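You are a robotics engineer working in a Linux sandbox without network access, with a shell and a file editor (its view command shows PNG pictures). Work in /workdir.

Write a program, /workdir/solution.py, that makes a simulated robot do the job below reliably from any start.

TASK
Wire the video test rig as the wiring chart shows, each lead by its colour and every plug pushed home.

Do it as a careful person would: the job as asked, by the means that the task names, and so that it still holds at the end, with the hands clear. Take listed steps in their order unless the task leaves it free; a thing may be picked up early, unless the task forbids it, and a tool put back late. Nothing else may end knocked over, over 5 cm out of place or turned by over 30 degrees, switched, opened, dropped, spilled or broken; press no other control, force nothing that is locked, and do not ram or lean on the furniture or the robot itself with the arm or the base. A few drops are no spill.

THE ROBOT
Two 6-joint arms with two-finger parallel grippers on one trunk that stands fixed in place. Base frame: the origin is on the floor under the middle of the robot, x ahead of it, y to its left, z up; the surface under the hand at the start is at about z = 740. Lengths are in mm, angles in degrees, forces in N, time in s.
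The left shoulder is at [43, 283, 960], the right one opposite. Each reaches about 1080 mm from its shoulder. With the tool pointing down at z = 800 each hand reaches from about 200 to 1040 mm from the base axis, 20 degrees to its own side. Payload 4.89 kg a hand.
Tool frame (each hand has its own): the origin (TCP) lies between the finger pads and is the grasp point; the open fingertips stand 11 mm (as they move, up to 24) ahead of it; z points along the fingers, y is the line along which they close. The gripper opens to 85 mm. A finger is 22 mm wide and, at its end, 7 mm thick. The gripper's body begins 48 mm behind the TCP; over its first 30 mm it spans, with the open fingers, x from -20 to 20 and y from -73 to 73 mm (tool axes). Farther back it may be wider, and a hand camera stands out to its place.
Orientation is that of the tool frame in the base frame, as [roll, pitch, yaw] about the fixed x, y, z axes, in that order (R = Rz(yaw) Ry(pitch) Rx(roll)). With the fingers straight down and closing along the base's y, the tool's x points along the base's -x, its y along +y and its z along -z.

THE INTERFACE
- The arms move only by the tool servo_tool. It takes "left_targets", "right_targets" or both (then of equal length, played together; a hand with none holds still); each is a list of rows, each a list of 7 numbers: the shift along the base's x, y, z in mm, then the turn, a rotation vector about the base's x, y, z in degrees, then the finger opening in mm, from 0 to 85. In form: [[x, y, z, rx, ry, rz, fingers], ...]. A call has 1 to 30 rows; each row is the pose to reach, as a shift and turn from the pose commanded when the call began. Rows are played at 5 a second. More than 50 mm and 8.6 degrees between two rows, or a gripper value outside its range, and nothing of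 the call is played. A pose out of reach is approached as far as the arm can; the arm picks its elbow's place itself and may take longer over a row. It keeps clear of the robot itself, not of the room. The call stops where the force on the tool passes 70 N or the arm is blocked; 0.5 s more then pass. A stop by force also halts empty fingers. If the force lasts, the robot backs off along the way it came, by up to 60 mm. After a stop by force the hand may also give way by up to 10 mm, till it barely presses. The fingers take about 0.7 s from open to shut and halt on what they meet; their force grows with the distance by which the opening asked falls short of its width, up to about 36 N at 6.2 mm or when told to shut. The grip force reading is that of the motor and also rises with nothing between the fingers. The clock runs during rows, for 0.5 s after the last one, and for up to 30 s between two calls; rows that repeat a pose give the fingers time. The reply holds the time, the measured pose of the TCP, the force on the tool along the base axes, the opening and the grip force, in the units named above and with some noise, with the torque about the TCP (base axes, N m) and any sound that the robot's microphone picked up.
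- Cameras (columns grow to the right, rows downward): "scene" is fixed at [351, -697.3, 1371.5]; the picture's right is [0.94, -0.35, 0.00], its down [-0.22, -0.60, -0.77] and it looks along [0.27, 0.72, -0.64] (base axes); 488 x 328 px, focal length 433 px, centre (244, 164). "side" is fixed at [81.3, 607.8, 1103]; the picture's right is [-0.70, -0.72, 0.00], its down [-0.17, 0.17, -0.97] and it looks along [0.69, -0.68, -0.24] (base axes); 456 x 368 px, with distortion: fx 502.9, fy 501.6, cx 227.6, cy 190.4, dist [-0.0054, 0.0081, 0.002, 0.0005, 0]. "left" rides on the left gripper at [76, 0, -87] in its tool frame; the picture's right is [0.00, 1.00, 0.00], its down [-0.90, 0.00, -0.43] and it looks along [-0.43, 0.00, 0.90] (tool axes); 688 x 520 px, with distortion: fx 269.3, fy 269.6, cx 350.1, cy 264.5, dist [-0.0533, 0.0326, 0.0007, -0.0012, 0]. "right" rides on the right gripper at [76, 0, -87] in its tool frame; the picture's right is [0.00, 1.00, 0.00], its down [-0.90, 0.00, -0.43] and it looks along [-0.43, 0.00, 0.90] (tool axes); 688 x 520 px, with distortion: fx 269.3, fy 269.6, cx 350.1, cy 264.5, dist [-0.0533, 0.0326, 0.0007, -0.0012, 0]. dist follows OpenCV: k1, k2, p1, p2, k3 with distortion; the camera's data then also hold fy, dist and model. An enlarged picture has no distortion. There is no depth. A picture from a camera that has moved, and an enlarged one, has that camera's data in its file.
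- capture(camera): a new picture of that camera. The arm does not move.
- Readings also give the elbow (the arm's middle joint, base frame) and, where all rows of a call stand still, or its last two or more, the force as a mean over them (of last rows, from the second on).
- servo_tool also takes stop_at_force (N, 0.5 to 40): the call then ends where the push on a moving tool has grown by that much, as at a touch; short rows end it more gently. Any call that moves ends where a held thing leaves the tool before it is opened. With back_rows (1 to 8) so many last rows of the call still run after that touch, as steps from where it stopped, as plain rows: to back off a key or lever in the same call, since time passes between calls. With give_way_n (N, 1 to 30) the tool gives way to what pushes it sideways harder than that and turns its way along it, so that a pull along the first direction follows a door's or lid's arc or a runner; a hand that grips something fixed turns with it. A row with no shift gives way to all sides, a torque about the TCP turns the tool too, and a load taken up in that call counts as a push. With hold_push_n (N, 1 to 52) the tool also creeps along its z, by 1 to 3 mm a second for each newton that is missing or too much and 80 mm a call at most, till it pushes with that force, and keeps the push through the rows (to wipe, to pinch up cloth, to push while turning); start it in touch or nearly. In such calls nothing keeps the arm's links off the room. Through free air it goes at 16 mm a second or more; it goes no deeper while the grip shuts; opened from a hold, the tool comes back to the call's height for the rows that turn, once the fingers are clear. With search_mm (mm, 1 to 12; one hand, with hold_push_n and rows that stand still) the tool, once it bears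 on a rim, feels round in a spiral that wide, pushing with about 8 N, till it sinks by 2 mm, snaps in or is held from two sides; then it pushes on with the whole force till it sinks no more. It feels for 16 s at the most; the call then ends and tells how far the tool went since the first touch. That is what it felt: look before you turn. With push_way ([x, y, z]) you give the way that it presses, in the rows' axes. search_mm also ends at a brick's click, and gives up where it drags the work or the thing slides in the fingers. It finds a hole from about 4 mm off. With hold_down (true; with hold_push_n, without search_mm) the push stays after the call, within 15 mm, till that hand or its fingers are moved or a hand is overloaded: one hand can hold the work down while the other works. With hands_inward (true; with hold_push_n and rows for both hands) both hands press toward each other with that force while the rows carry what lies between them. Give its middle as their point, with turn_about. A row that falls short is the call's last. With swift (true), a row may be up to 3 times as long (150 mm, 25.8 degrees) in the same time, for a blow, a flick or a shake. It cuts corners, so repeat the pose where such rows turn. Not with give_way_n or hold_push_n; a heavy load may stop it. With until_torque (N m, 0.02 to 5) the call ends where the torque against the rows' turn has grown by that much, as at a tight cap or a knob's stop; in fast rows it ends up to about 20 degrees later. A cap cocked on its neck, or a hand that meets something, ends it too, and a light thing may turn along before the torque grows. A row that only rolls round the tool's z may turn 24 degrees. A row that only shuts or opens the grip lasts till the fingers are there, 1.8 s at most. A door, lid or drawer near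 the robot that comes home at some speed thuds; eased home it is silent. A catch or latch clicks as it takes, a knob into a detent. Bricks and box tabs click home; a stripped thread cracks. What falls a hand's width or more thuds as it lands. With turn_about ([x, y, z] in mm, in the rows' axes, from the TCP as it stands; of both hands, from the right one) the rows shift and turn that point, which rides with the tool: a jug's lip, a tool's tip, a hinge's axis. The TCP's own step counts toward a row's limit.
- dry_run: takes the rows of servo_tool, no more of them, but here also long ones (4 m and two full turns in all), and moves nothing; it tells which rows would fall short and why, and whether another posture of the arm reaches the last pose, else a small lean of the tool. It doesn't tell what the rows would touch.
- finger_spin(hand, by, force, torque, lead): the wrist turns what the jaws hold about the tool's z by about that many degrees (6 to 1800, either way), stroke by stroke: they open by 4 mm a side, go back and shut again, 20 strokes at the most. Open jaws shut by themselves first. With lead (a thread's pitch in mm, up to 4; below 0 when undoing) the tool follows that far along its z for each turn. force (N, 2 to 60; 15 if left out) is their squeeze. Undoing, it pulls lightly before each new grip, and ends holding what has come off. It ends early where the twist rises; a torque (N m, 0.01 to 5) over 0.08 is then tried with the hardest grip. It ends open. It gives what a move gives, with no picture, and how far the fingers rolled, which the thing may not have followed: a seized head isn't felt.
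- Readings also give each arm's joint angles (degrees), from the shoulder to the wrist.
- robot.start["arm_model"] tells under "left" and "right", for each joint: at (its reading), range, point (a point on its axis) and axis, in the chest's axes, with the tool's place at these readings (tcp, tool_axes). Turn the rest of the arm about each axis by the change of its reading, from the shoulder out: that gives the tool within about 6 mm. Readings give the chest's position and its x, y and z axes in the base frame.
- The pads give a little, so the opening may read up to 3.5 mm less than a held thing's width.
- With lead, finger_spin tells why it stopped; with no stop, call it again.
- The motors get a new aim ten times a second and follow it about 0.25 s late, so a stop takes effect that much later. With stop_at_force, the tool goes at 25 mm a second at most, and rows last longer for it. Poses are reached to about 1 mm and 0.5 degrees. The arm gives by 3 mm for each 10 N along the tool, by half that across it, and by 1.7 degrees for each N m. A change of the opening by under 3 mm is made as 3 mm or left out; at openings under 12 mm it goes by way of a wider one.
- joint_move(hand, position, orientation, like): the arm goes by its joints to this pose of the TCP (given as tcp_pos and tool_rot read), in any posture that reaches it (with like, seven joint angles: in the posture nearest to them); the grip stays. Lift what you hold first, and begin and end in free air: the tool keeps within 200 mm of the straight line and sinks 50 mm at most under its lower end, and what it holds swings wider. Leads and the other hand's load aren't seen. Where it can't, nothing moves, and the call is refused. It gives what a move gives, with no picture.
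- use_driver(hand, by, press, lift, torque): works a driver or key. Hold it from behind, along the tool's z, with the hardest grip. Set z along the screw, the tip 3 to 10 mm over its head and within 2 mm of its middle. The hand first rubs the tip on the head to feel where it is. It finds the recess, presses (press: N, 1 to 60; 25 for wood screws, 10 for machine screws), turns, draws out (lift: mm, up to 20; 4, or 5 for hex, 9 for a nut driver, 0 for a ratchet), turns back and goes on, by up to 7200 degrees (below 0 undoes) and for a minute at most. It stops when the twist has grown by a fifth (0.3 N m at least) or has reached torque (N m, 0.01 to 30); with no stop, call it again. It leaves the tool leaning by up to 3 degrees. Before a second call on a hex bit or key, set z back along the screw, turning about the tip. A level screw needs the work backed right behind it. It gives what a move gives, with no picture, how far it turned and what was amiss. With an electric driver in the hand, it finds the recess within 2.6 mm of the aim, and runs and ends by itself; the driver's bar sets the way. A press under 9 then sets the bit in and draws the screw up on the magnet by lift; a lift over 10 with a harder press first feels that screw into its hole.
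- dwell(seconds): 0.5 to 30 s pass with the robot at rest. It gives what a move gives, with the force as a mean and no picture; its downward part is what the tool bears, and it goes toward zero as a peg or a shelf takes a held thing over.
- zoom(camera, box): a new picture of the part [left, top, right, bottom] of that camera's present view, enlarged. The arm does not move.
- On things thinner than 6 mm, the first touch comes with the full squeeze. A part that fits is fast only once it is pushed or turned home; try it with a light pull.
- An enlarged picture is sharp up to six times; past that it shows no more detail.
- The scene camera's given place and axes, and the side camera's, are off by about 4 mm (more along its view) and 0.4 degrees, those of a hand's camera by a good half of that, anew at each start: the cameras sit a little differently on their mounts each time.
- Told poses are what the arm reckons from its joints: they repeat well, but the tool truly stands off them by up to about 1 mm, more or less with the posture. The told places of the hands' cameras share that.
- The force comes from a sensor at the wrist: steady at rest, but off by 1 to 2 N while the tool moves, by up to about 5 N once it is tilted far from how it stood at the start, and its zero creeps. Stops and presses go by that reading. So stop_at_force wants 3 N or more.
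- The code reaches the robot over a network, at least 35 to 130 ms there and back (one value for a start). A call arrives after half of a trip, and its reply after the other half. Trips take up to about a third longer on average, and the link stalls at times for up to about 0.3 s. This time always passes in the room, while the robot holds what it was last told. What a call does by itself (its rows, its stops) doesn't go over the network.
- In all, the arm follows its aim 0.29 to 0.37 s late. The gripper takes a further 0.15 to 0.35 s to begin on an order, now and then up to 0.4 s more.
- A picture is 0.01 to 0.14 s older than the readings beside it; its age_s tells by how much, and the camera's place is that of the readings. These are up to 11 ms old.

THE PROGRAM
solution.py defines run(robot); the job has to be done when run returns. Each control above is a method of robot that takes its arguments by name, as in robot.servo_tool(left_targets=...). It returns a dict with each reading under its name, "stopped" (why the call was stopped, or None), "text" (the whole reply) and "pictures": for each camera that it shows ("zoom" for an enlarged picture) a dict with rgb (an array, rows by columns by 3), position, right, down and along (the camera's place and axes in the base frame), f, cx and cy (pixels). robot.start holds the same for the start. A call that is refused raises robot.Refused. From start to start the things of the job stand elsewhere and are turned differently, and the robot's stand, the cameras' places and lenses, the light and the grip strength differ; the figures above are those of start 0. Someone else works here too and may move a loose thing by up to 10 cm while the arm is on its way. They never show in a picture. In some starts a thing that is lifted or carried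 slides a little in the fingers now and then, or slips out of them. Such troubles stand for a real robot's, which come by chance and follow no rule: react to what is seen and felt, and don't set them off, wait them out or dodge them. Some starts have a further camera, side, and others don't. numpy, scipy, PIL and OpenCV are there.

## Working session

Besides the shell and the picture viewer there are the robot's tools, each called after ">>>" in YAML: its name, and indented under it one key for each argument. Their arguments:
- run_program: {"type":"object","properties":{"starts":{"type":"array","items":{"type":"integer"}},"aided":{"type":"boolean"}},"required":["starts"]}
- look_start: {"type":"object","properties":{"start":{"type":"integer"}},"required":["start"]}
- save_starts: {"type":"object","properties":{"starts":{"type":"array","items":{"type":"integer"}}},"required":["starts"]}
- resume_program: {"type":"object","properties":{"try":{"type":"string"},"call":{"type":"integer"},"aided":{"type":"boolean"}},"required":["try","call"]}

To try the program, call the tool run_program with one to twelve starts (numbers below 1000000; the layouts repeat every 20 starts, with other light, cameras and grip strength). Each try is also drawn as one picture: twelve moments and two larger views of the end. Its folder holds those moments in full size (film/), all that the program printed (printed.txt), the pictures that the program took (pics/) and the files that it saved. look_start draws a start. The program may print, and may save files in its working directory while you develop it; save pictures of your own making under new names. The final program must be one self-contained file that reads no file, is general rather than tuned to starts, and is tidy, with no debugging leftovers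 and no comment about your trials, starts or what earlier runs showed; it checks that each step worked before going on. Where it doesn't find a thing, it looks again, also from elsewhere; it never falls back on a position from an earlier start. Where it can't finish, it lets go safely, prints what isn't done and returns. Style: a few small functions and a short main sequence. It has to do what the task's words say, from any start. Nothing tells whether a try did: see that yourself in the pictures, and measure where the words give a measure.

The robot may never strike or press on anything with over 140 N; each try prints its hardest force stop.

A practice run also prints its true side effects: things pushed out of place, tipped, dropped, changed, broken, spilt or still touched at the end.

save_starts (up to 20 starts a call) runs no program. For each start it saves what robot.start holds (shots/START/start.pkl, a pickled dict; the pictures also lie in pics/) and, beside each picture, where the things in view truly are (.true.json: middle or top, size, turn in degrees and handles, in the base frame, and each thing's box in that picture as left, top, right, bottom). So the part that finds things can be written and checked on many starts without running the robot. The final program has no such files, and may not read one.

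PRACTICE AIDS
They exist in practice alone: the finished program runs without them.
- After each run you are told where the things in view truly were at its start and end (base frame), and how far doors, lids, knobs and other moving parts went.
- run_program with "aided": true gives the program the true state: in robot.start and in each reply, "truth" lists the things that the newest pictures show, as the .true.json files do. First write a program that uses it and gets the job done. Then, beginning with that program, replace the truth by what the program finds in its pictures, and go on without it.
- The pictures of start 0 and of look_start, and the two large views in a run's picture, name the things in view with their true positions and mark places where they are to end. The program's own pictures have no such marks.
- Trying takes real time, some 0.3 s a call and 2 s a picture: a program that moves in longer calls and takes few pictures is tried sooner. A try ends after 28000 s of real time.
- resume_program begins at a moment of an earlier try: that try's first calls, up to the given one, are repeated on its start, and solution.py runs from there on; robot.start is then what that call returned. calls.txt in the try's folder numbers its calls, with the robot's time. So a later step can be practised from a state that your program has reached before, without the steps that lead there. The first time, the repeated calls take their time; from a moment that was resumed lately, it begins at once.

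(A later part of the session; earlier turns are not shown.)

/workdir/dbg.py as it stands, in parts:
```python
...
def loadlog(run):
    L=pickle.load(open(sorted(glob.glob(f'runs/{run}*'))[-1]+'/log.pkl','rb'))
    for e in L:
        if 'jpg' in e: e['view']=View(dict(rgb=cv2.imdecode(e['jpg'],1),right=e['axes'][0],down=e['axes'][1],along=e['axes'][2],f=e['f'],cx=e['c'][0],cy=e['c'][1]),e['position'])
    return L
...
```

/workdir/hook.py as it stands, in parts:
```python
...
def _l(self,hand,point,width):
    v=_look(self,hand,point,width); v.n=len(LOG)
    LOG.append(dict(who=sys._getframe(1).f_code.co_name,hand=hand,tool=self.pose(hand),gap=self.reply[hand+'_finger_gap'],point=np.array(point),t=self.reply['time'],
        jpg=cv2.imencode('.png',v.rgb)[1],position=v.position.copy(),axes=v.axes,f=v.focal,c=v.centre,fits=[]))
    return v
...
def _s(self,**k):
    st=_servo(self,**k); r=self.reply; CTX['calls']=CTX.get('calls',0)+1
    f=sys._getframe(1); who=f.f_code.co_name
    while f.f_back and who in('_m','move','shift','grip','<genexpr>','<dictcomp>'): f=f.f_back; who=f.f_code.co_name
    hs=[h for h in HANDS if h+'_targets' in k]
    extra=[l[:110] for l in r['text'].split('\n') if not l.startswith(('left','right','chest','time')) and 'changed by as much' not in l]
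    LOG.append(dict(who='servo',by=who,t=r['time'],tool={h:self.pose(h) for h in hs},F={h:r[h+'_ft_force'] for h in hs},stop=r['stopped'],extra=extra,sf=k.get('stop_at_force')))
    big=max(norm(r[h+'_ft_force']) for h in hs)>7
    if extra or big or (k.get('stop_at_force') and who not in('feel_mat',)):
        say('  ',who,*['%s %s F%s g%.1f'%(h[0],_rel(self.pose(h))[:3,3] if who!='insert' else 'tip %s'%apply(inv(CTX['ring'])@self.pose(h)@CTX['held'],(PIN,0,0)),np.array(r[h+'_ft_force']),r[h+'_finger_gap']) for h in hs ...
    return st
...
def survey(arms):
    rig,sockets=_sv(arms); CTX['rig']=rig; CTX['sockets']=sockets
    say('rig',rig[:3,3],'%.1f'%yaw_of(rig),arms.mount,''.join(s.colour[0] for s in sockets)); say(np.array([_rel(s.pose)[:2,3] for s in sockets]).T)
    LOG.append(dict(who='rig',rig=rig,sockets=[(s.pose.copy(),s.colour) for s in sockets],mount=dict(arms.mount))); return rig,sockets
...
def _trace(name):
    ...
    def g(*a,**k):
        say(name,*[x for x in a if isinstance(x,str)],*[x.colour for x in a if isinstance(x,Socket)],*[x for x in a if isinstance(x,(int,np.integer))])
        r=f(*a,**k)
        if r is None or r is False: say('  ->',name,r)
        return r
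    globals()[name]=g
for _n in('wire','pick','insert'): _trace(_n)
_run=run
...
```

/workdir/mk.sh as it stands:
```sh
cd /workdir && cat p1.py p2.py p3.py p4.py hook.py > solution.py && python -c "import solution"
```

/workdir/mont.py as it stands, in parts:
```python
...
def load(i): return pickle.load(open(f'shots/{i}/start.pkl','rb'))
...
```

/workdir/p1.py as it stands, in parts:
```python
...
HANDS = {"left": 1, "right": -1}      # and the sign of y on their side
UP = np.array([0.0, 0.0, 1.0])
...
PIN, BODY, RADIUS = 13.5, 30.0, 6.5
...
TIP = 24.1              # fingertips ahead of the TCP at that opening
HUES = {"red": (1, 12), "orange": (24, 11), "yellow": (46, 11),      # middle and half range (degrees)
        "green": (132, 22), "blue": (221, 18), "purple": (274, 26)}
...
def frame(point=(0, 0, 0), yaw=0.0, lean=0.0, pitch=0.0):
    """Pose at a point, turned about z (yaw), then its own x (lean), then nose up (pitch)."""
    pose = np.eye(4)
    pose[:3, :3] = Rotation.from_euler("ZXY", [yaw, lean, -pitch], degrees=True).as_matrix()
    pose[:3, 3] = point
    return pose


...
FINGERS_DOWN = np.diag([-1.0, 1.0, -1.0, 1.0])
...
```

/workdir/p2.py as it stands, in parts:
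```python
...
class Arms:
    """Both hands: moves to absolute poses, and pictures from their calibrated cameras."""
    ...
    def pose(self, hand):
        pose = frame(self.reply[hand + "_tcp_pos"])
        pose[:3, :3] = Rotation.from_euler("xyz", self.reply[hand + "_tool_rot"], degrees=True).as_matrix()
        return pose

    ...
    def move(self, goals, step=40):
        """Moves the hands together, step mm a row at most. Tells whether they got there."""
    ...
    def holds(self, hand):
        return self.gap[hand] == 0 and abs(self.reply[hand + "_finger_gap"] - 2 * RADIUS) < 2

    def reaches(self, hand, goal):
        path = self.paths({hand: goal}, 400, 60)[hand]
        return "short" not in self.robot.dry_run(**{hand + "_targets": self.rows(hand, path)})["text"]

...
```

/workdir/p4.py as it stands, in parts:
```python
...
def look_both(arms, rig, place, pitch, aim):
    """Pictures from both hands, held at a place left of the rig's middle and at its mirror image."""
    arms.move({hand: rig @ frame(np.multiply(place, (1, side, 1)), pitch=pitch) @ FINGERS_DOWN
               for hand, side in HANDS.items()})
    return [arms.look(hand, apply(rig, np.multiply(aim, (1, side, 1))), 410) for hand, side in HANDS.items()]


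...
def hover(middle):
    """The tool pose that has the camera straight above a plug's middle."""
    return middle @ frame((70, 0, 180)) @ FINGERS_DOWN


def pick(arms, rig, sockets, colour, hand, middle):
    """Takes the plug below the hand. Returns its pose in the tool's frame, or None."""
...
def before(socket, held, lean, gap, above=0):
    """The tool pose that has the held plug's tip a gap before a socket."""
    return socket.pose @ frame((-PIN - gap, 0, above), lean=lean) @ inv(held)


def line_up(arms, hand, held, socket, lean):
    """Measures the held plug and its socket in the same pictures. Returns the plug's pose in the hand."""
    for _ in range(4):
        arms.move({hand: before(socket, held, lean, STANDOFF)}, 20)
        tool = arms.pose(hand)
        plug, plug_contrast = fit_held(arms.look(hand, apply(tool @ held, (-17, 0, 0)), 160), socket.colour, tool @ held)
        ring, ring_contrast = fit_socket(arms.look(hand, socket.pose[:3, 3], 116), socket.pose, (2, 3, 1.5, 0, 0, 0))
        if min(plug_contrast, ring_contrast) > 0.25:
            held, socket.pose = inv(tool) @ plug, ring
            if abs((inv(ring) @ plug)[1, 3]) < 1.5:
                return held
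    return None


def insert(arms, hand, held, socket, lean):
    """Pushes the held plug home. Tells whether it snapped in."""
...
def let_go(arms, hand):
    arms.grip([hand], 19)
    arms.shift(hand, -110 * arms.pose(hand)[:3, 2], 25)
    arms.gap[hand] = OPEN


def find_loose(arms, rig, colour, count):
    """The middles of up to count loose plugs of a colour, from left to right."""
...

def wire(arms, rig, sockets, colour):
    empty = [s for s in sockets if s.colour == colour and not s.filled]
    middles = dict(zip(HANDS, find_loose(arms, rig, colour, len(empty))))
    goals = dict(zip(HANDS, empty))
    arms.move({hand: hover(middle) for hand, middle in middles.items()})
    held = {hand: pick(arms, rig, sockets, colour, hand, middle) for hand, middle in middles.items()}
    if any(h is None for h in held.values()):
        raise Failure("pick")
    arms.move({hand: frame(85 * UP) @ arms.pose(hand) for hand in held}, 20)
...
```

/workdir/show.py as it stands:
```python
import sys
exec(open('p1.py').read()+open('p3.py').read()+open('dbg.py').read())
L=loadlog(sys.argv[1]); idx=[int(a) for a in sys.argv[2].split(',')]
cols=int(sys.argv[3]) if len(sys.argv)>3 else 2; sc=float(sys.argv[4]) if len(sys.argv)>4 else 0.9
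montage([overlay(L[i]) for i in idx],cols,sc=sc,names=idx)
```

```bash
cd /workdir && grep -n "wire white" runs/013_start16/printed.txt; sed -n '/wire white/,$p' runs/013_start16/printed.txt | cut -c1-190; ls runs/013_start16/film
```

```text
86:  336 wire white
  336 wire white
  341 pick white left
  341    #187 plug white c0.57 d[-0.3 -0.2 -0. ] a[-0.6  0.  -0. ] at [-163.7  312.7    6.5]
  341    plan [-20.9   0. ] [ 0. 14.] clear 97.9 cords 99.0 | [-20.9   0. ] [ 0. 14.] clear 97.9 cords 99.0 |
  350    set_down l [-163.8  291.5   25.7] F[0.1 0.7 1.1] g22.0 STOP
  351 pick white right
  351    #192 plug white c0.56 d[-1.   0.7 -0. ] a[-0.3  0.   0. ] at [-164.8 -178.     6.5]
  351    plan [-20.9  -0. ] [ 0. 14.] clear 68.8 cords 99.0 | [-20.9  -0. ] [ 0. 14.] clear 68.8 cords 99.0 |
  360    set_down r [-164.6 -157.3   26. ] F[ 0.2  0.5 -0.1] g22.0 STOP
  372 insert left white 0
  374    #203 held white c0.36 d[ 0.5  0.2 -2.4] a[ 0.2 -0.   1.2]
  374    #204 ring c0.46 d[-0.3  1.2  0.2] at [ -0.7 297.7  40.2]
  382    insert l tip [ 9.1  0.4 -0.7] F[-6.1  3.5  0.8] g12.8 
  386    insert l tip [15.8  0.2 -1. ] F[-25.1   2.6   5.8] g12.8  heard: snap
  393 insert right white 0
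  395    #215 held white c0.46 d[ 0.5 -0.1 -2.2] a[-0.3  0.   0.3]
  395    #216 ring c0.51 d[0.3 0.1 0.3] at [  0.1 182.6  40.3]
  403    insert r tip [ 9.   0.3 -0.4] F[-5.3  0.1  0.7] g12.8 
  406    insert r tip [15.1  0.5 -0.5] F[-24.   -4.4   3.4] g12.8  heard: snap
  411   -> wire None
  411 wire purple
  417 pick purple left
  417    #228 plug purple c0.56 d[-0.6 -0.4 -0. ] a[-0.7  0.  -0. ] at [-102.1  294.4    6.5]
  417    plan [-20.9   0. ] [ 0. 14.] clear 31.8 cords 7.9 | [-20.9   0. ] [ 0. 14.] clear 31.8 cords 7.9 |
  426    set_down l [-101.6  274.    25.8] F[0.7 0.2 1.2] g22.0 STOP
  428 pick purple right
  428    #233 plug purple c0.57 d[-1.1 -0.4  0. ] a[-0.3  0.  -0. ] at [-102.9 -195.9    6.5]
  428    plan [-25.3  -0. ] [ 0. 25.] clear 10.8 cords 1.0 | [-20.9  -0. ] [ 0. 14.] clear 13.3 cords -0.0 |
  436    set_down r [-102.2 -171.1   26.5] F[ 0.4 -0.3 -0.6] g22.0 STOP
  439    set_down r [-102.5 -175.1   26. ] F[ 0.7  0.9 -0.6] g22.0 STOP
  445    wire l [-246.2  273.2  124.6] F[16.2 -5.  -6.9] g12.8 r [-251.2 -175.3  125.2] F[-0.1  0.5 -1.2] g12.8 
  448    wire l [-215.3  -80.5  247.9] F[-0.3  4.9 -5.7] g12.8 r [-211.6 -296.4  250.4] F[ 0.   2.5 -0.6] g12.8 
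  448    MOVE SHORT in wire {'left': array([-4.8,  3.3, -1.6]), 'right': array([-0.7,  0.1,  0.6])}
  452 insert right purple 0
  454    #246 held purple c0.48 d[ 0.4 -0.1 -1.9] a[-0.1  0.   5.8]
  454    #247 ring c0.57 d[ 0.5 -0.3 -0.4] at [  -0.1 -296.8   39.6]
  462    insert r tip [8.2 0.  0.7] F[-0.5  1.4  0.2] g12.8 STOP
  466    insert r tip [14.4  0.2  0.1] F[-21.2  -0.6   4.1] g12.8  heard: snap
  473 insert left purple -8
  475    #258 held purple c0.45 d[ 0.4 -0.3 -2.2] a[-0.2  0.   1.7]
  475    #259 ring c0.52 d[-0.4 -2.6 -0.9] at [  -0.5 -187.6   39.1]
  477    #261 held purple c0.52 d[ 0.3  0.1 -0.3] a[0.1 0.  0.2]
  477    #262 ring c0.59 d[-0.1 -0.3 -0.1] at [  -0.6 -187.9   39. ]
  485    insert l tip [ 8.6 -0.  -0.7] F[-6.6  0.1 -0.9] g12.8 
  488    insert l tip [15.1 -0.2  0.1] F[-27.    3.7   5. ] g12.8  heard: snap
  493   -> wire None
  493 wire orange
  502 pick orange left
  502    #277 plug orange c0.08 d[ 0.3  4.7 -0. ] a[15.9 -0.  -0. ] at [-193.4  178.8    6.5]
  502   -> pick None
  502 pick orange right
  502    #278 plug orange c0.56 d[-1.1 -1.5 -0. ] a[-2.6  0.  -0. ] at [ -77.6 -333.9    6.5]
  502    plan [-30.3  -0. ] [ 0. 25.] clear 3.1 cords 4.3 | [-21.1  -1.4] [ 3. 14.] clear 5.3 cords 10.2 |
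  510    set_down r [ -81.3 -299.6   37. ] F[-0.4  0.6  0.6] g22.0 STOP
  512   -> pick None
Traceback (most recent call last):
  File "solution.py", line 711, in run
    try: _run(robot)
         ~~~~^^^^^^^
  File "solution.py", line 635, in run
    wire(arms, rig, sockets, colour)
    ~~~~^^^^^^^^^^^^^^^^^^^^^^^^^^^^
  File "solution.py", line 704, in g
    r=f(*a,**k)
  File "solution.py", line 602, in wire
    raise Failure("pick")
<run_path>.Failure: pick
  512 END
00_0s.png
01_30s.png
02_59s.png
03_85s.png
04_109s.png
05_137s.png
06_172s.png
07_217s.png
08_270s.png
09_338s.png
10_426s.png
11_512s.png
```

View /workdir/runs/013_start16/film.png

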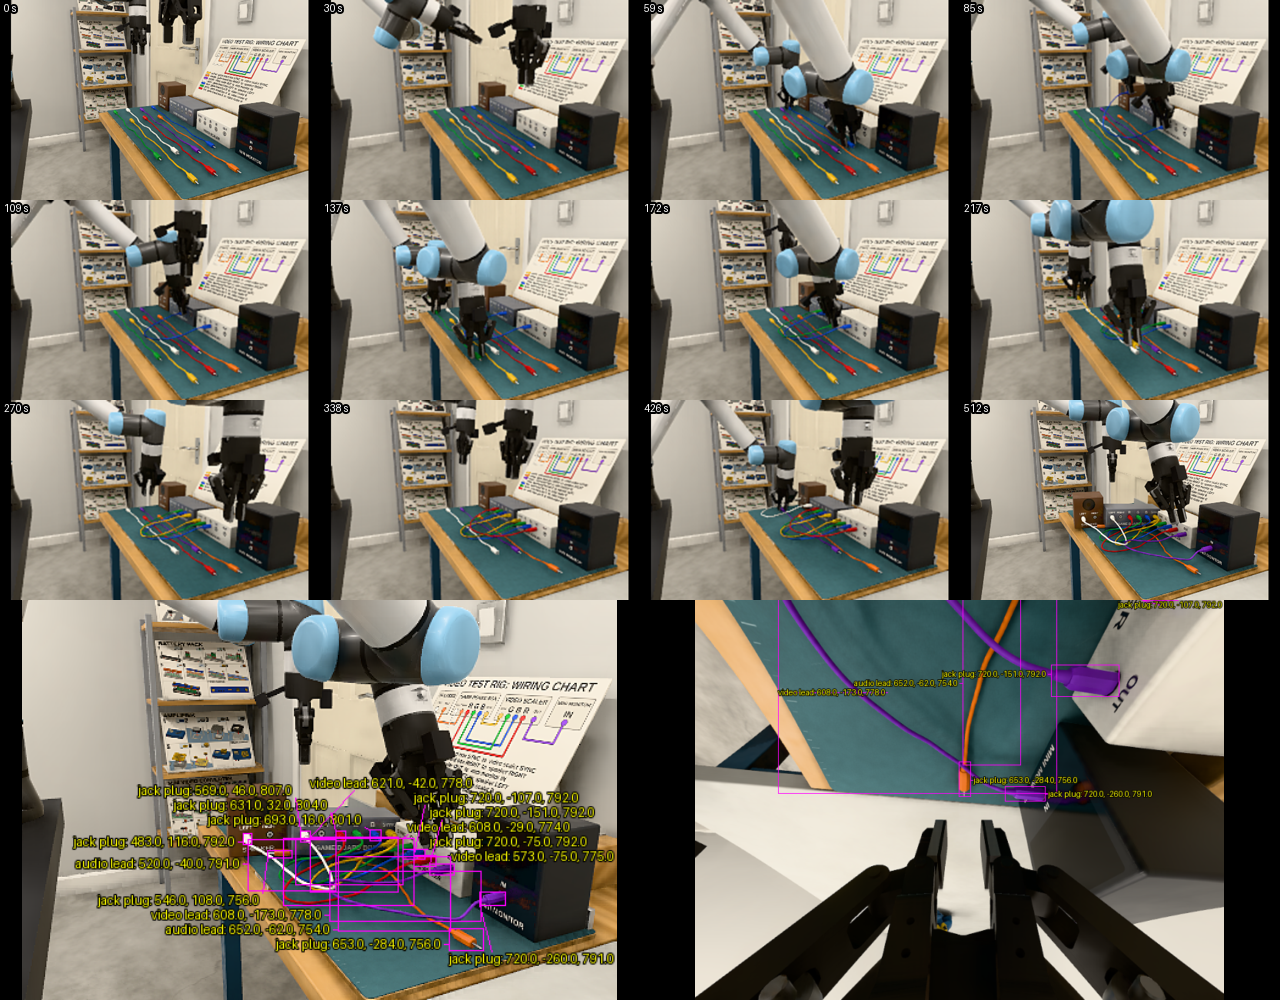

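```bash
cd /workdir && python - <<'E'
exec(open('p1.py').read()+open('p3.py').read()+open('dbg.py').read())
L=loadlog('013')
print([(i,e['who'],e['hand'],round(e['t'])) for i,e in enumerate(L) if e['who'] in('look_both','<listcomp>','pick')])
E
python show.py 013 225,226,228,233 2 0.9
```

```text
[(1, 'look_both', 'left', 2), (2, 'look_both', 'right', 2), (10, 'look_both', 'left', 21), (11, 'look_both', 'right', 21), (16, 'look_both', 'left', 33), (17, 'look_both', 'right', 33), (19, 'pick', 'left', 37), (26, 'pick', 'right', 51), (61, 'look_both', 'left', 115), (62, 'look_both', 'right', 115), (64, 'pick', 'left', 119), (69, 'pick', 'right', 129), (102, 'look_both', 'left', 189), (103, 'look_both', 'right', 189), (105, 'pick', 'left', 193), (110, 'pick', 'right', 203), (143, 'look_both', 'left', 264), (144, 'look_both', 'right', 264), (146, 'pick', 'left', 268), (151, 'pick', 'right', 278), (184, 'look_both', 'left', 338), (185, 'look_both', 'right', 338), (187, 'pick', 'left', 341), (192, 'pick', 'right', 351), (225, 'look_both', 'left', 414), (226, 'look_both', 'right', 414), (228, 'pick', 'left', 417), (233, 'pick', 'right', 428), (271, 'look_both', 'left', 496), (272, 'look_both', 'right', 496), (274, 'look_both', 'left', 498), (275, 'look_both', 'right', 498), (277, 'pick', 'left', 502), (278, 'pick', 'right', 502)]
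```

View /workdir/v/a.png

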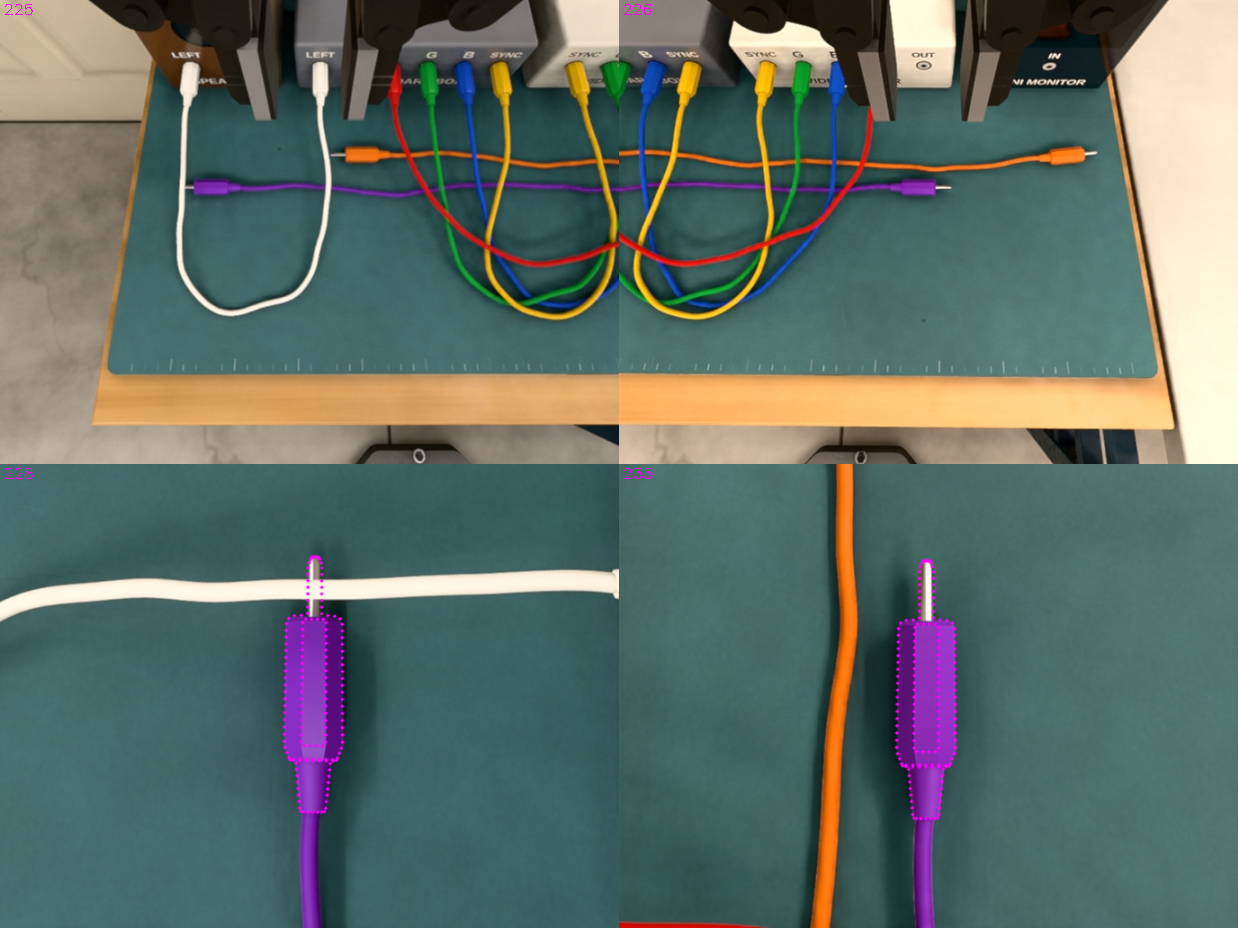

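```bash
cd /workdir && ls -l --time-style=full-iso runs/013_start16 runs/008_start*/printed.txt runs/012_start16/printed.txt runs/007_start17/printed.txt | cut -c20-; wc -l runs/013_start16/calls.txt; ls -l --time-style=full-iso runs/013_start16/pics | sed -n '2p;$p'; nproc; free -g | head -2; sed -n 1,45p runs/013_start16/printed.txt | cut -c1-180
```

```text
agent  527 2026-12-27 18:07:06.852785575 +0000 runs/007_start17/printed.txt
agent 1341 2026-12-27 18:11:32.344994460 +0000 runs/008_start10/printed.txt
agent  891 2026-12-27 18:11:31.480564432 +0000 runs/008_start2/printed.txt
agent 1633 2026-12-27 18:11:32.685236380 +0000 runs/008_start7/printed.txt
agent 2866 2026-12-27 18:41:04.230805272 +0000 runs/012_start16/printed.txt



agent     6200 1970-01-01 00:00:00.000000000 +0000 calls.txt
agent     4096 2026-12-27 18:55:27.890836838 +0000 film
agent  1720425 1970-01-01 00:00:00.000000000 +0000 film.png
agent 24272457 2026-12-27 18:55:15.486836385 +0000 log.pkl
agent     4096 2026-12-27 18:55:00.697565340 +0000 pics
agent     9254 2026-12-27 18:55:15.470836384 +0000 printed.txt
agent    35633 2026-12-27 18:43:13.287612825 +0000 solution.py
295 runs/013_start16/calls.txt
-rw-r--r-- 1 agent agent    272 1970-01-01 00:00:00.000000000 +0000 000_left.json
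-rw-r--r-- 1 agent agent 344846 1970-01-01 00:00:00.000000000 +0000 334_zoom.png
2
               total        used        free      shared  buff/cache   available
Mem:               3           0           3           0           0           3
   30 rig [732.7  36.5 749.6] 0.0 {'left': array([ 76. ,  -1.8, -87.5]), 'right': array([ 74.7,   0.3, -87.7])} woworgbyygbrpp
   30 [[  -0.5    0.1   -0.2   -0.3    0.3    0.2    0.1   -0.1    0.4    0.3    0.2    0.    -0.1   -0.6]
 [ 296.5  253.   182.5  150.5  118.5   86.5   54.5   22.5  -45.   -77.  -109.  -141.  -185.  -296.5]]
   30 wire blue
   37 pick blue left
   37    #19 plug blue c0.56 d[-0.5 -0.5 -0. ] a[-0.1 -0.  -0. ] at [-40.5 306.5   6.5]
   37    plan [-16.    8.2] [-16.   0.] clear 4.7 cords 99.0 | [-21.1  25.4] [-3. 14.] clear 4.3 cords 99.0 |
   45    set_down l [-47.6 290.2  27.4] F[-0.1  0.2  1.6] g22.0 STOP
   49    set_down l [-65.8 285.6  26.6] F[0.4 0.9 1.2] g22.0 STOP
   51 pick blue right
   51    #26 plug blue c0.57 d[-1.5 -0.2 -0. ] a[-0.3  0.  -0. ] at [ -41.2 -183.5    6.5]
   51    plan [-16.   -8.2] [16.  0.] clear 5.2 cords 1.5 | [-21.  -25.4] [ 3. 14.] clear 4.5 cords -3.0 |
   59    set_down r [ -48.9 -167.6   27.6] F[-0.2  1.1  1.9] g22.4 STOP
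   63    set_down r [ -66.3 -162.4   26.6] F[0.3 0.8 0.3] g22.4 STOP
   76 insert right blue 0
   78    #39 held blue c0.41 d[-1.   0.1 -2.2] a[-0.3 -0.  -0.6]
   78    #40 ring c0.58 d[ 0.3  0.4 -0.5] at [   0.5 -108.6   39.5]
   85    insert r tip [5.2 0.3 0.3] F[ 3.3  2.6 -0.8] g13.2 STOP
   89    insert r tip [13.6  0.2  0.1] F[-18.7   1.6   4. ] g13.2  heard: snap
   96 insert left blue 0
   98    #51 held blue c0.36 d[-1.6 -0.3 -2.2] a[ 0.1  0.  -1. ]
   98    #52 ring c0.54 d[-0.3  0.4 -0.5] at [-0.3 54.9 39.5]
  106    insert l tip [ 7.8 -0.3  0.1] F[-0.2  0.5  1. ] g13.2 STOP
  109    insert l tip [13.7 -0.9 -0.2] F[-1.3  0.3  0.4] g13.2 STOP heard: snap
  113   -> wire None
  113 wire green
  119 pick green left
  119    #64 plug green c0.57 d[-1.  -0.8 -0. ] a[-0.2 -0.   0. ] at [-226.2  301.5    6.5]
  119    plan [-20.9   0. ] [ 0. 14.] clear 99.0 cords 5.1 | [-20.9   0. ] [ 0. 14.] clear 99.0 cords 5.1 |
  127    set_down l [-225.6  281.2   25.7] F[0.4 0.5 0.9] g22.0 STOP
  129 pick green right
  129    #69 plug green c0.55 d[-0.9  0.1  0. ] a[-0.5 -0.  -0. ] at [-226.9 -188.6    6.5]
  129    plan [-20.9  -0. ] [ 0. 14.] clear 99.0 cords 5.1 | [-20.9  -0. ] [ 0. 14.] clear 99.0 cords 5.1 |
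  137    set_down r [-226.6 -167.1   26.1] F[0.7 0.4 0.8] g22.0 STOP
  150 insert left green 0
  152    #80 held green c0.42 d[ 0.8  0.  -2.5] a[ 0.1  0.  -0.1]
  152    #81 ring c0.51 d[ 0.3 -0.2 -0.8] at [ 0.5 86.3 39.2]
  160    insert l tip [7.5 0.1 0.2] F[-0.3  0.9  0.4] g12.8 STOP
  163    insert l tip [13.2 -0.2  0.3] F[-1.7  0.8  0.5] g12.8 STOP heard: snap
  170 insert right green 0
  172    #92 held green c0.40 d[ 1.5 -0.1 -2.6] a[-0.1 -0.   0.7]
  172    #93 ring c0.59 d[ 0.1  0.3 -0.1] at [  0.4 -76.7  39.9]
  180    insert r tip [ 9.2 -0.1 -0.6] F[-0.8  1.7  0. ] g12.8 STOP
  183    insert r tip [14.6  0.2 -1.3] F[-20.4   0.7   3.9] g12.8  heard: snap
  187   -> wire None
```

```bash
cd /workdir && sed -n 1,12p runs/013_start16/calls.txt | cut -c1-200; python - <<'E'
import json
d=json.load(open('shots/16/pics/'+sorted(__import__('os').listdir('shots/16/pics'))[-1])) if False else None
import glob
f=sorted(glob.glob('shots/16/**/*.true.json',recursive=True)); print(f)
d=json.load(open(f[0])); print(type(d)); 
for t in (d if isinstance(d,list) else d.get('things',d))[:4]: print(t)
E
```

```text
1 2.1 s servo_tool
2 2.2 s zoom
3 2.3 s zoom
4 2.4 s zoom
5 2.8 s zoom
6 10.8 s servo_tool
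7 15.9 s servo_tool
8 17.0 s servo_tool
9 18.5 s servo_tool
10 20.9 s servo_tool
11 20.9 s zoom
12 21.0 s zoom
['shots/16/pics/000_left.true.json', 'shots/16/pics/000_right.true.json', 'shots/16/pics/000_scene.true.json', 'shots/16/pics/000_side.true.json']
<class 'dict'>
{'name': 'video lead', 'centre': [692.0, 98.0, 753.0], 'corners': [[692.0, 305.0, 756.0], [692.0, -109.0, 756.0], [692.0, -109.0, 756.0], [692.0, 305.0, 756.0]], 'top_z': 756.0, 'box': [40, 244, 329, 256]}
{'name': 'jack plug', 'centre': [692.0, 330.0, 756.0], 'size': [13.0, 13.0, 54.0], 'yaw': -59.0, 'tilt': 90, 'foot_top_z': [750.0, 763.0], 'box': [329, 246, 367, 256]}
{'name': 'jack plug', 'centre': [692.0, -134.0, 756.0], 'size': [13.0, 13.0, 54.0], 'yaw': -20.0, 'tilt': 90, 'foot_top_z': [750.0, 763.0], 'box': [-2, 246, 44, 256]}
{'name': 'audio lead', 'centre': [661.0, -48.0, 753.0], 'corners': [[661.0, 159.0, 756.0], [661.0, -255.0, 756.0], [661.0, -255.0, 756.0], [661.0, 159.0, 756.0]], 'top_z': 756.0, 'box': [-18, 223, 221, 234]}
```

```bash
cd /workdir && cp p4.py p4_old.py && python - <<'E'
s=open('p4.py').read()
i=s.index('def wire(')
s=s[:i]+'''def aside(rig, hand, y):
    """A place for an idle hand that leaves the other one free at y."""
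    return rig @ frame((-130, HANDS[hand] * max(HANDS[hand] * y + APART, 150), 250)) @ FINGERS_DOWN


def take(arms, rig, sockets, empty):
    """Takes up the loose plugs of a lead. Returns, for each hand that has one, the plug's pose in it."""
    middles = find_loose(arms, rig, empty[0].colour, len(empty))
    ys = [(inv(rig) @ middle)[1, 3] for middle in middles]
    if len(middles) == 2 and ys[0] - ys[1] > APART:
        middles, idle = dict(zip(HANDS, middles)), {}
    elif middles:
        goal = np.mean([(inv(rig) @ socket.pose)[1, 3] for socket in empty])
        hand, other = sorted(HANDS, key=lambda hand: -HANDS[hand] * (ys[0] + goal + 2 * rig[1, 3]))
        middles, idle = {hand: middles[0]}, {other: aside(rig, other, HANDS[other] * max(HANDS[other] * ys[0], HANDS[other] * goal))}
    else:
        return {}
    arms.move({hand: hover(middle) for hand, middle in middles.items()} | idle)
    held = {}
    for hand, middle in middles.items():
        held[hand] = pick(arms, rig, sockets, empty[0].colour, hand, middle)
        if held[hand] is None:
            for other in held.keys() - {hand}:
                let_go(arms, other)
            return {}
    return held


def draw_out(arms, rig, held):
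    """Lifts a lead by its ends and draws it out from under the ones that are plugged in."""
    arms.move({hand: frame(85 * UP) @ arms.pose(hand) for hand in held}, 20)
    back = max((inv(rig) @ arms.pose(hand) @ held[hand])[0, 3] for hand in held) + 250
    arms.move({hand: frame(15 * UP - back * rig[:3, 0]) @ arms.pose(hand) for hand in held}, 25)


def plug_in(arms, rig, held, goals):
    """Carries the held plugs over the other leads and pushes them home, the outer one first."""
    y = {hand: (inv(rig) @ goals[hand].pose)[1, 3] for hand in held}
    order = sorted(held, key=lambda hand: -HANDS[hand] * y[hand])
    wait = dict(y)
    if len(held) == 2:
        wait[order[1]] = y[order[0]] + HANDS[order[1]] * max(APART, y["left"] - y["right"])
    leans = {hand: next((lean for lean in -HANDS[hand] * np.array([0, 8, 16, 24])
                         if arms.reaches(hand, before(goals[hand], held[hand], lean, -PIN - 10, 60))), 0) for hand in held}
    for x, z in ((-190, 230), (-PIN - STANDOFF, 120)) if len(held) == 2 else ((-150, 170), (-PIN - STANDOFF, 120)):
        for _ in range(2):
            if arms.move({hand: rig @ frame((x, wait[hand], z), lean=leans[hand]) @ inv(held[hand]) for hand in held}, 30):
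                break
    for hand in order:
        if arms.holds(hand):
            arms.move({hand: before(goals[hand], held[hand], leans[hand], STANDOFF, 80)}, 30)
            goals[hand].filled = insert(arms, hand, held[hand], goals[hand], leans[hand])
        let_go(arms, hand)
        if hand != order[-1]:
            arms.move({hand: aside(rig, hand, y[order[-1]])})


def wire(arms, rig, sockets, colour):
    """Plugs both ends of a lead in, taking up anew whatever is still loose."""
    for _ in range(4):
        empty = [socket for socket in sockets if socket.colour == colour and not socket.filled]
        if not empty:
            return
        held = take(arms, rig, sockets, empty)
        if held and len(empty) == 2:
            draw_out(arms, rig, held)
        elif held:
            arms.move({hand: frame(60 * UP) @ arms.pose(hand) for hand in held}, 20)
        if held:
            plug_in(arms, rig, held, {"left": empty[0], "right": empty[-1]})


def run(robot):
    arms = Arms(robot)
    rig, sockets = survey(arms)
    for colour in "blue", "green", "yellow", "red", "orange", "purple", "white":
        wire(arms, rig, sockets, colour)
    look_both(arms, rig, (-130, 190, 250), -5, (-140, 190, 0))
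    print("not done:", [socket.colour for socket in sockets if not socket.filled])
'''
s=s.replace('''    for _ in range(4):
        arms.move({hand: before(socket, held, lean, STANDOFF)}, 20)
''','''    for _ in range(4):
        arms.move({hand: before(socket, held, lean, STANDOFF)}, 20)
        if not arms.holds(hand):
            break
''')
open('p4.py','w').write(s)
s=open('p1.py').read()
s=s.replace('''HUES = {''','''PITCH = 14              # the fingers point this much forward as they take a plug
STANDOFF = 18           # between pin and socket while both are measured
APART = 210             # the least distance between the hands
TABLE = 745             # the table's height, roughly
HUES = {''',1)
open('p1.py','w').write(s)
s=open('hook.py').read()
s=s.replace("in('wire','pick','insert')","in('wire','take','pick','insert','draw_out','plug_in')").replace("if r is None or r is False: say","if name in('pick','insert') and (r is None or r is False): say")
s=s.replace("cv2.imencode('.png',v.rgb)[1]","cv2.imencode('.jpg',v.rgb,[1,95,cv2.IMWRITE_JPEG_SAMPLING_FACTOR,cv2.IMWRITE_JPEG_SAMPLING_FACTOR_444])[1]")
s=s.replace("extra=extra,","extra=extra,gaps={h:r[h+'_finger_gap'] for h in hs},")
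s=s.replace("if extra or big or","if extra or big or (st and who!='feel_mat') or").replace("'STOP' if st else ''","'STOP '+str(r['stopped'])[:50] if st else ''")
open('hook.py','w').write(s)
E
sh mk.sh; df -h /workdir | tail -1; du -sh runs/013_start16
```

```text
/dev/vda        252G  1.8G   80G   3% /
52M	runs/013_start16
```

>>> run_program:
  starts: [20,21,22,23,24,25,26,27,28,29,30,31]

```text
start 20: the program ran to its end; ended at 557 s after 325 calls; force stops 0; side effects: none; picture: runs/014_start20/film.png
truly, at the start (base frame, mm): video lead middle [742.0, 48.0, 753.0]; jack plug middle [742.0, 280.0, 756.0], turned -59.0 degrees; jack plug middle [742.0, -184.0, 756.0], turned -20.0 degrees; audio lead middle [711.0, -98.0, 753.0]; jack plug middle [711.0, 134.0, 756.0], turned -62.0 degrees; jack plug middle [711.0, -330.0, 756.0], turned -53.0 degrees; video lead middle [680.0, 36.0, 753.0]; jack plug middle [680.0, 268.0, 756.0], turned -62.0 degrees; jack plug middle [680.0, -196.0, 756.0], turned -53.0 degrees; video lead middle [649.0, -84.0, 753.0]; jack plug middle [649.0, 148.0, 756.0], turned -63.0 degrees; jack plug middle [649.0, -316.0, 756.0], turned -32.0 degrees; audio lead middle [618.0, 54.0, 753.0]; jack plug middle [618.0, 286.0, 756.0], turned -40.0 degrees; jack plug middle [618.0, -178.0, 756.0], turned -24.0 degrees; video lead middle [587.0, -96.0, 753.0]
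truly, at the end (base frame, mm): video lead middle [652.0, -39.0, 771.0]; jack plug middle [770.0, 42.0, 792.0], turned 61.0 degrees; jack plug middle [771.0, -122.0, 792.0], turned -171.0 degrees; audio lead middle [650.0, 191.0, 771.0]; jack plug middle [771.0, 241.0, 792.0], turned 71.0 degrees; jack plug middle [771.0, 138.0, 792.0], turned 116.0 degrees; video lead middle [650.0, -252.0, 770.0]; jack plug middle [771.0, -198.0, 792.0], turned -89.0 degrees; jack plug middle [771.0, -310.0, 792.0], turned 105.0 degrees; video lead middle [663.0, -25.0, 780.0]; jack plug middle [771.0, 106.0, 792.0], turned 76.0 degrees; jack plug middle [771.0, -154.0, 792.0], turned 141.0 degrees; audio lead middle [650.0, 230.0, 772.0]; jack plug middle [771.0, 285.0, 792.0], turned 110.0 degrees; jack plug middle [771.0, 170.0, 792.0], turned -31.0 degrees; video lead middle [649.0, -20.0, 773.0]
 6.0 |
  420    set_down l [-102.1  274.9   26.2] F[-0.2 -1.5  0.4] g21.4 STOP stopped in row 23 (left hand): the force on the to
  422 pick purple right
  422    #235 plug purple c0.57 d[-0.9 -0.1  0. ] a[-0.4  0.   0. ] at [-102.5 -196.1    6.5]
  422    plan [-20.9   0. ] [ 0. 14.] clear 13.5 cords 99.0 | [-20.9   0. ] [ 0. 14.] clear 13.5 cords 99.0 |
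  431    set_down r [-102.8 -175.7   25.7] F[0.2 0.1 2. ] g21.4 STOP stopped in row 23 (right hand): the force on the t
  433 draw_out
  437 plug_in
  444 insert right purple 0
  446    #246 held purple c0.44 d[ 0.4 -0.2 -2.2] a[-0.4 -0.   0.3]
  446    #247 ring c0.49 d[ 0.6 -0.5 -0.1] at [   0.2 -296.8   39.9]
  453    insert r tip [ 8.7  0.  -0.3] F[-6.8 -1.4  2.2] g12.9 
  457    insert r tip [15.3 -0.1 -0.5] F[-23.4  -2.5   5.9] g12.9  heard: snap
  464 insert left purple -8
  466    #258 held purple c0.37 d[-0.1 -0.3 -2.7] a[-0.1 -0.  -0.2]
  466    #259 ring c0.48 d[ 1.1 -0.7  0.3] at [   1.  -185.4   40.3]
  473    insert l tip [ 8.9 -0.3 -0.6] F[-4.1  1.  -1.8] g12.9 
  477    insert l tip [15.9 -0.2 -0.8] F[-21.7   5.5   1.1] g12.9  heard: snap
  481 wire white
  481 take
  487 pick white left
  487    #271 plug white c0.57 d[-1.1  0.2 -0. ] a[-0.9  0.  -0. ] at [-164.3  313.4    6.5]
  487    plan [-20.9   0. ] [ 0. 14.] clear 75.4 cords 20.5 | [-20.9   0. ] [ 0. 14.] clear 75.4 cords 20.5 |
  495    set_down l [-164.6  292.5   26. ] F[ 0.4 -1.8  0.8] g21.4 STOP stopped in row 23 (left hand): the force on the to
  497 pick white right
  497    #276 plug white c0.49 d[-0.9 -1.   0. ] a[-1.3  0.   0. ] at [-165.  -178.1    6.5]
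  497    plan [-20.9   0. ] [ 0. 14.] clear 66.8 cords 5.0 | [-20.9   0. ] [ 0. 14.] clear 66.8 cords 5.0 |
  505    set_down r [-164.3 -157.7   25.4] F[ 0.  -0.2  1.9] g21.4 STOP stopped in row 23 (right hand): the force on the t
  507 draw_out
  510 plug_in
  517 insert left white 0
  519    #287 held white c0.36 d[ 0.2 -0.  -2.8] a[ 0.1 -0.   0.8]
  519    #288 ring c0.43 d[ 0.9  1.5 -0.1] at [  0.3 297.7  39.9]
  526    insert l tip [ 9.1  0.2 -0.6] F[-5.2  0.  -0.9] g12.9 
  530    insert l tip [15.5  0.2 -0.8] F[-21.8   2.1   1.4] g12.9  heard: snap
  537 insert right white 0
  538    #299 held white c0.37 d[ 0.3 -0.1 -2.7] a[-0.2  0.   0.2]
  538    #300 ring c0.54 d[ 0.1  0.4 -0. ] at [  0.  182.7  40. ]
  546    insert r tip [8.7 0.1 0.2] F[-6.4 -1.6 -0.7] g12.9 
  550    insert r tip [14.7  0.2 -0.3] F[-26.   -6.2   4.1] g12.9  heard: snap
not done: []
  557 END

start 21: the program ran to its end; ended at 574 s after 334 calls; force stops 0; side effects: none; picture: runs/014_start21/film.png
truly, at the start (base frame, mm): video lead middle [735.0, -6.0, 753.0]; jack plug middle [736.0, 226.0, 756.0], turned -68.0 degrees; jack plug middle [735.0, -238.0, 756.0], turned -14.0 degrees; audio lead middle [704.0, -152.0, 753.0]; jack plug middle [704.0, 80.0, 756.0], turned -70.0 degrees; jack plug middle [703.0, -384.0, 756.0], turned -48.0 degrees; video lead middle [673.0, -18.0, 753.0]; jack plug middle [674.0, 214.0, 756.0], turned -70.0 degrees; jack plug middle [673.0, -250.0, 756.0], turned -48.0 degrees; video lead middle [642.0, -138.0, 753.0]; jack plug middle [643.0, 94.0, 756.0], turned -67.0 degrees; jack plug middle [641.0, -370.0, 756.0], turned -25.0 degrees; audio lead middle [611.0, 0.0, 753.0]; jack plug middle [612.0, 232.0, 756.0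], turned -39.0 degrees; jack plug middle [611.0, -232.0, 756.0], turned -19.0 degrees; video lead middle [580.0, -150.0, 753.0]
truly, at the end (base frame, mm): video lead middle [644.0, -92.0, 772.0]; jack plug middle [763.0, -12.0, 792.0], turned -90.0 degrees; jack plug middle [763.0, -176.0, 792.0], turned -91.0 degrees; audio lead middle [643.0, 137.0, 771.0]; jack plug middle [764.0, 187.0, 792.0], turned 71.0 degrees; jack plug middle [764.0, 84.0, 792.0], turned -93.0 degrees; video lead middle [642.0, -306.0, 770.0]; jack plug middle [763.0, -252.0, 792.0], turned -89.0 degrees; jack plug middle [763.0, -365.0, 792.0], turned -126.0 degrees; video lead middle [656.0, -79.0, 780.0]; jack plug middle [764.0, 52.0, 792.0], turned -70.0 degrees; jack plug middle [763.0, -208.0, 792.0], turned 125.0 degrees; audio lead middle [643.0, 176.0, 772.0]; jack plug middle [764.0, 231.0, 792.0], turned -123.0 degrees; jack plug middle [764.0, 116.0, 792.0], turned 42.0 degrees; video lead middle [642.0, -74.0, 774.0]
 0. ] [ 0. 14.] clear 14.3 cords 99.0 |
  445    set_down r [-103.2 -177.9   26.1] F[0.3 0.6 0. ] g22.0 STOP stopped in row 22 (right hand): the force on the t
  447 draw_out
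  451 plug_in
  458 insert right purple 0
  460    #254 held purple c0.37 d[ 0.3  0.1 -2. ] a[-0.3  0.   2.2]
  460    #255 ring c0.55 d[ 0.6 -0.2 -0.5] at [   0.4 -298.    39.5]
  468    insert r tip [ 7.5 -0.1  0.3] F[ 0.5 -0.2 -1.3] g12.7 STOP stopped in row 15 (right hand): the force on the t
  471    insert r tip [13.9 -0.   0.2] F[-1.2  0.4 -0.6] g12.7 STOP stopped in row 13 (right hand): the force on the t heard: snap
  478 insert left purple -8
  480    #266 held purple c0.42 d[-0.5 -0.  -2. ] a[-0.  -0.   0.3]
  480    #267 ring c0.54 d[-0.   0.6  0.2] at [  -0.1 -185.7   40.2]
  488    insert l tip [8. 0. 0.] F[-7.8  1.6  1.1] g12.7 
  491    insert l tip [14.3 -0.5 -1.1] F[-2.7  0.3 -0.3] g12.7 STOP stopped in row 15 (left hand): the force on the to heard: snap
  495 wire white
  495 take
  501 pick white left
  501    #279 plug white c0.57 d[ 0.1 -0.1  0. ] a[-0.4  0.  -0. ] at [-165.5  311.6    6.5]
  501    plan [-20.9  -0. ] [ 0. 14.] clear 75.0 cords 20.5 | [-20.9  -0. ] [ 0. 14.] clear 75.0 cords 20.5 |
  510    set_down l [-165.6  290.8   26.2] F[-0.9  0.9  1.1] g22.0 STOP stopped in row 23 (left hand): the force on the to
  512 pick white right
  512    #284 plug white c0.54 d[-0.6 -0.4 -0. ] a[-0.6  0.   0. ] at [-165.9 -179.9    6.5]
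  512    plan [-20.9   0. ] [ 0. 14.] clear 69.3 cords 5.0 | [-20.9   0. ] [ 0. 14.] clear 69.3 cords 5.0 |
  520    set_down r [-165.9 -159.    25.9] F[ 0.4 -0.1  0.1] g22.0 STOP stopped in row 24 (right hand): the force on the t
  522 draw_out
  526 plug_in
  532 insert left white 0
  534    #295 held white c0.45 d[ 0.2  0.1 -1.7] a[ 0.2 -0.   0.6]
  534    #296 ring c0.45 d[-0.2 -0.3  0.4] at [ -0.6 297.5  40.4]
  542    insert l tip [ 8.3 -0.2 -0. ] F[-1.7  0.3  0.5] g12.7 STOP stopped in row 15 (left hand): the force on the to
  546    insert l tip [14.7 -0.4 -0.3] F[-22.    1.9   4.2] g12.7  heard: snap
  554 insert right white 0
  556    #307 held white c0.43 d[ 0.6  0.  -2.4] a[-0.1  0.   2.6]
  556    #308 ring c0.46 d[ 0.7 -1.1 -0.3] at [  1.  181.6  39.7]
  563    insert r tip [ 7.8 -0.1 -0. ] F[-0.8  0.1 -0.3] g12.7 STOP stopped in row 15 (right hand): the force on the t
  567    insert r tip [13.8  0.3 -0.1] F[-1.1  0.3 -0.7] g12.7 STOP stopped in row 15 (right hand): the force on the t heard: snap
not done: []
  574 END

start 22: the program ran to its end; ended at 590 s after 340 calls; force stops 0; side effects: none; picture: runs/014_start22/film.png
truly, at the start (base frame, mm): video lead middle [679.0, 102.0, 753.0]; jack plug middle [678.0, 334.0, 756.0], turned -68.0 degrees; jack plug middle [680.0, -130.0, 756.0], turned -14.0 degrees; audio lead middle [649.0, -44.0, 753.0]; jack plug middle [648.0, 188.0, 756.0], turned -69.0 degrees; jack plug middle [649.0, -276.0, 756.0], turned -47.0 degrees; video lead middle [617.0, 90.0, 753.0]; jack plug middle [616.0, 322.0, 756.0], turned -69.0 degrees; jack plug middle [618.0, -142.0, 756.0], turned -47.0 degrees; video lead middle [586.0, -30.0, 753.0]; jack plug middle [586.0, 202.0, 756.0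], turned -66.0 degrees; jack plug middle [587.0, -262.0, 756.0], turned -25.0 degrees; audio lead middle [555.0, 108.0, 753.0]; jack plug middle [554.0, 340.0, 756.0], turned -39.0 degrees; jack plug middle [556.0, -124.0, 756.0], turned -18.0 degrees; video lead middle [525.0, -42.0, 753.0]
truly, at the end (base frame, mm): video lead middle [589.0, 15.0, 771.0]; jack plug middle [708.0, 96.0, 792.0], turned 77.0 degrees; jack plug middle [709.0, -68.0, 792.0], turned 144.0 degrees; audio lead middle [587.0, 245.0, 771.0]; jack plug middle [707.0, 296.0, 792.0], turned 77.0 degrees; jack plug middle [708.0, 192.0, 792.0], turned 121.0 degrees; video lead middle [588.0, -198.0, 770.0]; jack plug middle [709.0, -144.0, 792.0], turned -87.0 degrees; jack plug middle [709.0, -256.0, 792.0], turned -165.0 degrees; video lead middle [601.0, 29.0, 780.0]; jack plug middle [708.0, 160.0, 792.0], turned 71.0 degrees; jack plug middle [709.0, -100.0, 792.0], turned 153.0 degrees; audio lead middle [586.0, 284.0, 772.0]; jack plug middle [707.0, 339.0, 792.0], turned 136.0 degrees; jack plug middle [708.0, 224.0, 792.0], turned 7.0 degrees; video lead middle [587.0, 34.0, 773.0]
5 -0.8  1.6] g21.9 STOP stopped in row 22 (left hand): the force on the to
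  449 pick purple right
  449    #250 plug purple c0.57 d[-0.4  0.6 -0. ] a[-0.4 -0.  -0. ] at [-101.9 -196.6    6.5]
  449    plan [-20.9   0. ] [ 0. 14.] clear 13.8 cords 99.0 | [-20.9   0. ] [ 0. 14.] clear 13.8 cords 99.0 |
  458    set_down r [-101.8 -175.7   25.4] F[-0.3  0.6  0.1] g21.9 STOP stopped in row 24 (right hand): the force on the t
  459 draw_out
  464 plug_in
  471 insert right purple 0
  472    #261 held purple c0.38 d[ 1.2 -0.4 -3.3] a[-0.6 -0.   0.1]
  472    #262 ring c0.52 d[ 0.9  0.5 -0.7] at [   1.7 -297.3   39.3]
  481    insert r tip [ 8.5 -0.  -0.3] F[-8.3  0.8  0.7] g12.8 
  484    insert r tip [14.7  0.1 -0.3] F[-2.9  1.   0.2] g12.8 STOP stopped in row 14 (right hand): the force on the t heard: snap
  492 insert left purple -8
  493    #273 held purple c0.43 d[ 1.1 -0.1 -2.6] a[-0.4 -0.   0.1]
  493    #274 ring c0.52 d[1.2 0.8 0.5] at [   1.1 -184.9   40.5]
  501    insert l tip [ 8.7  0.1 -0.6] F[-6.4 -1.1  0.3] g12.8 
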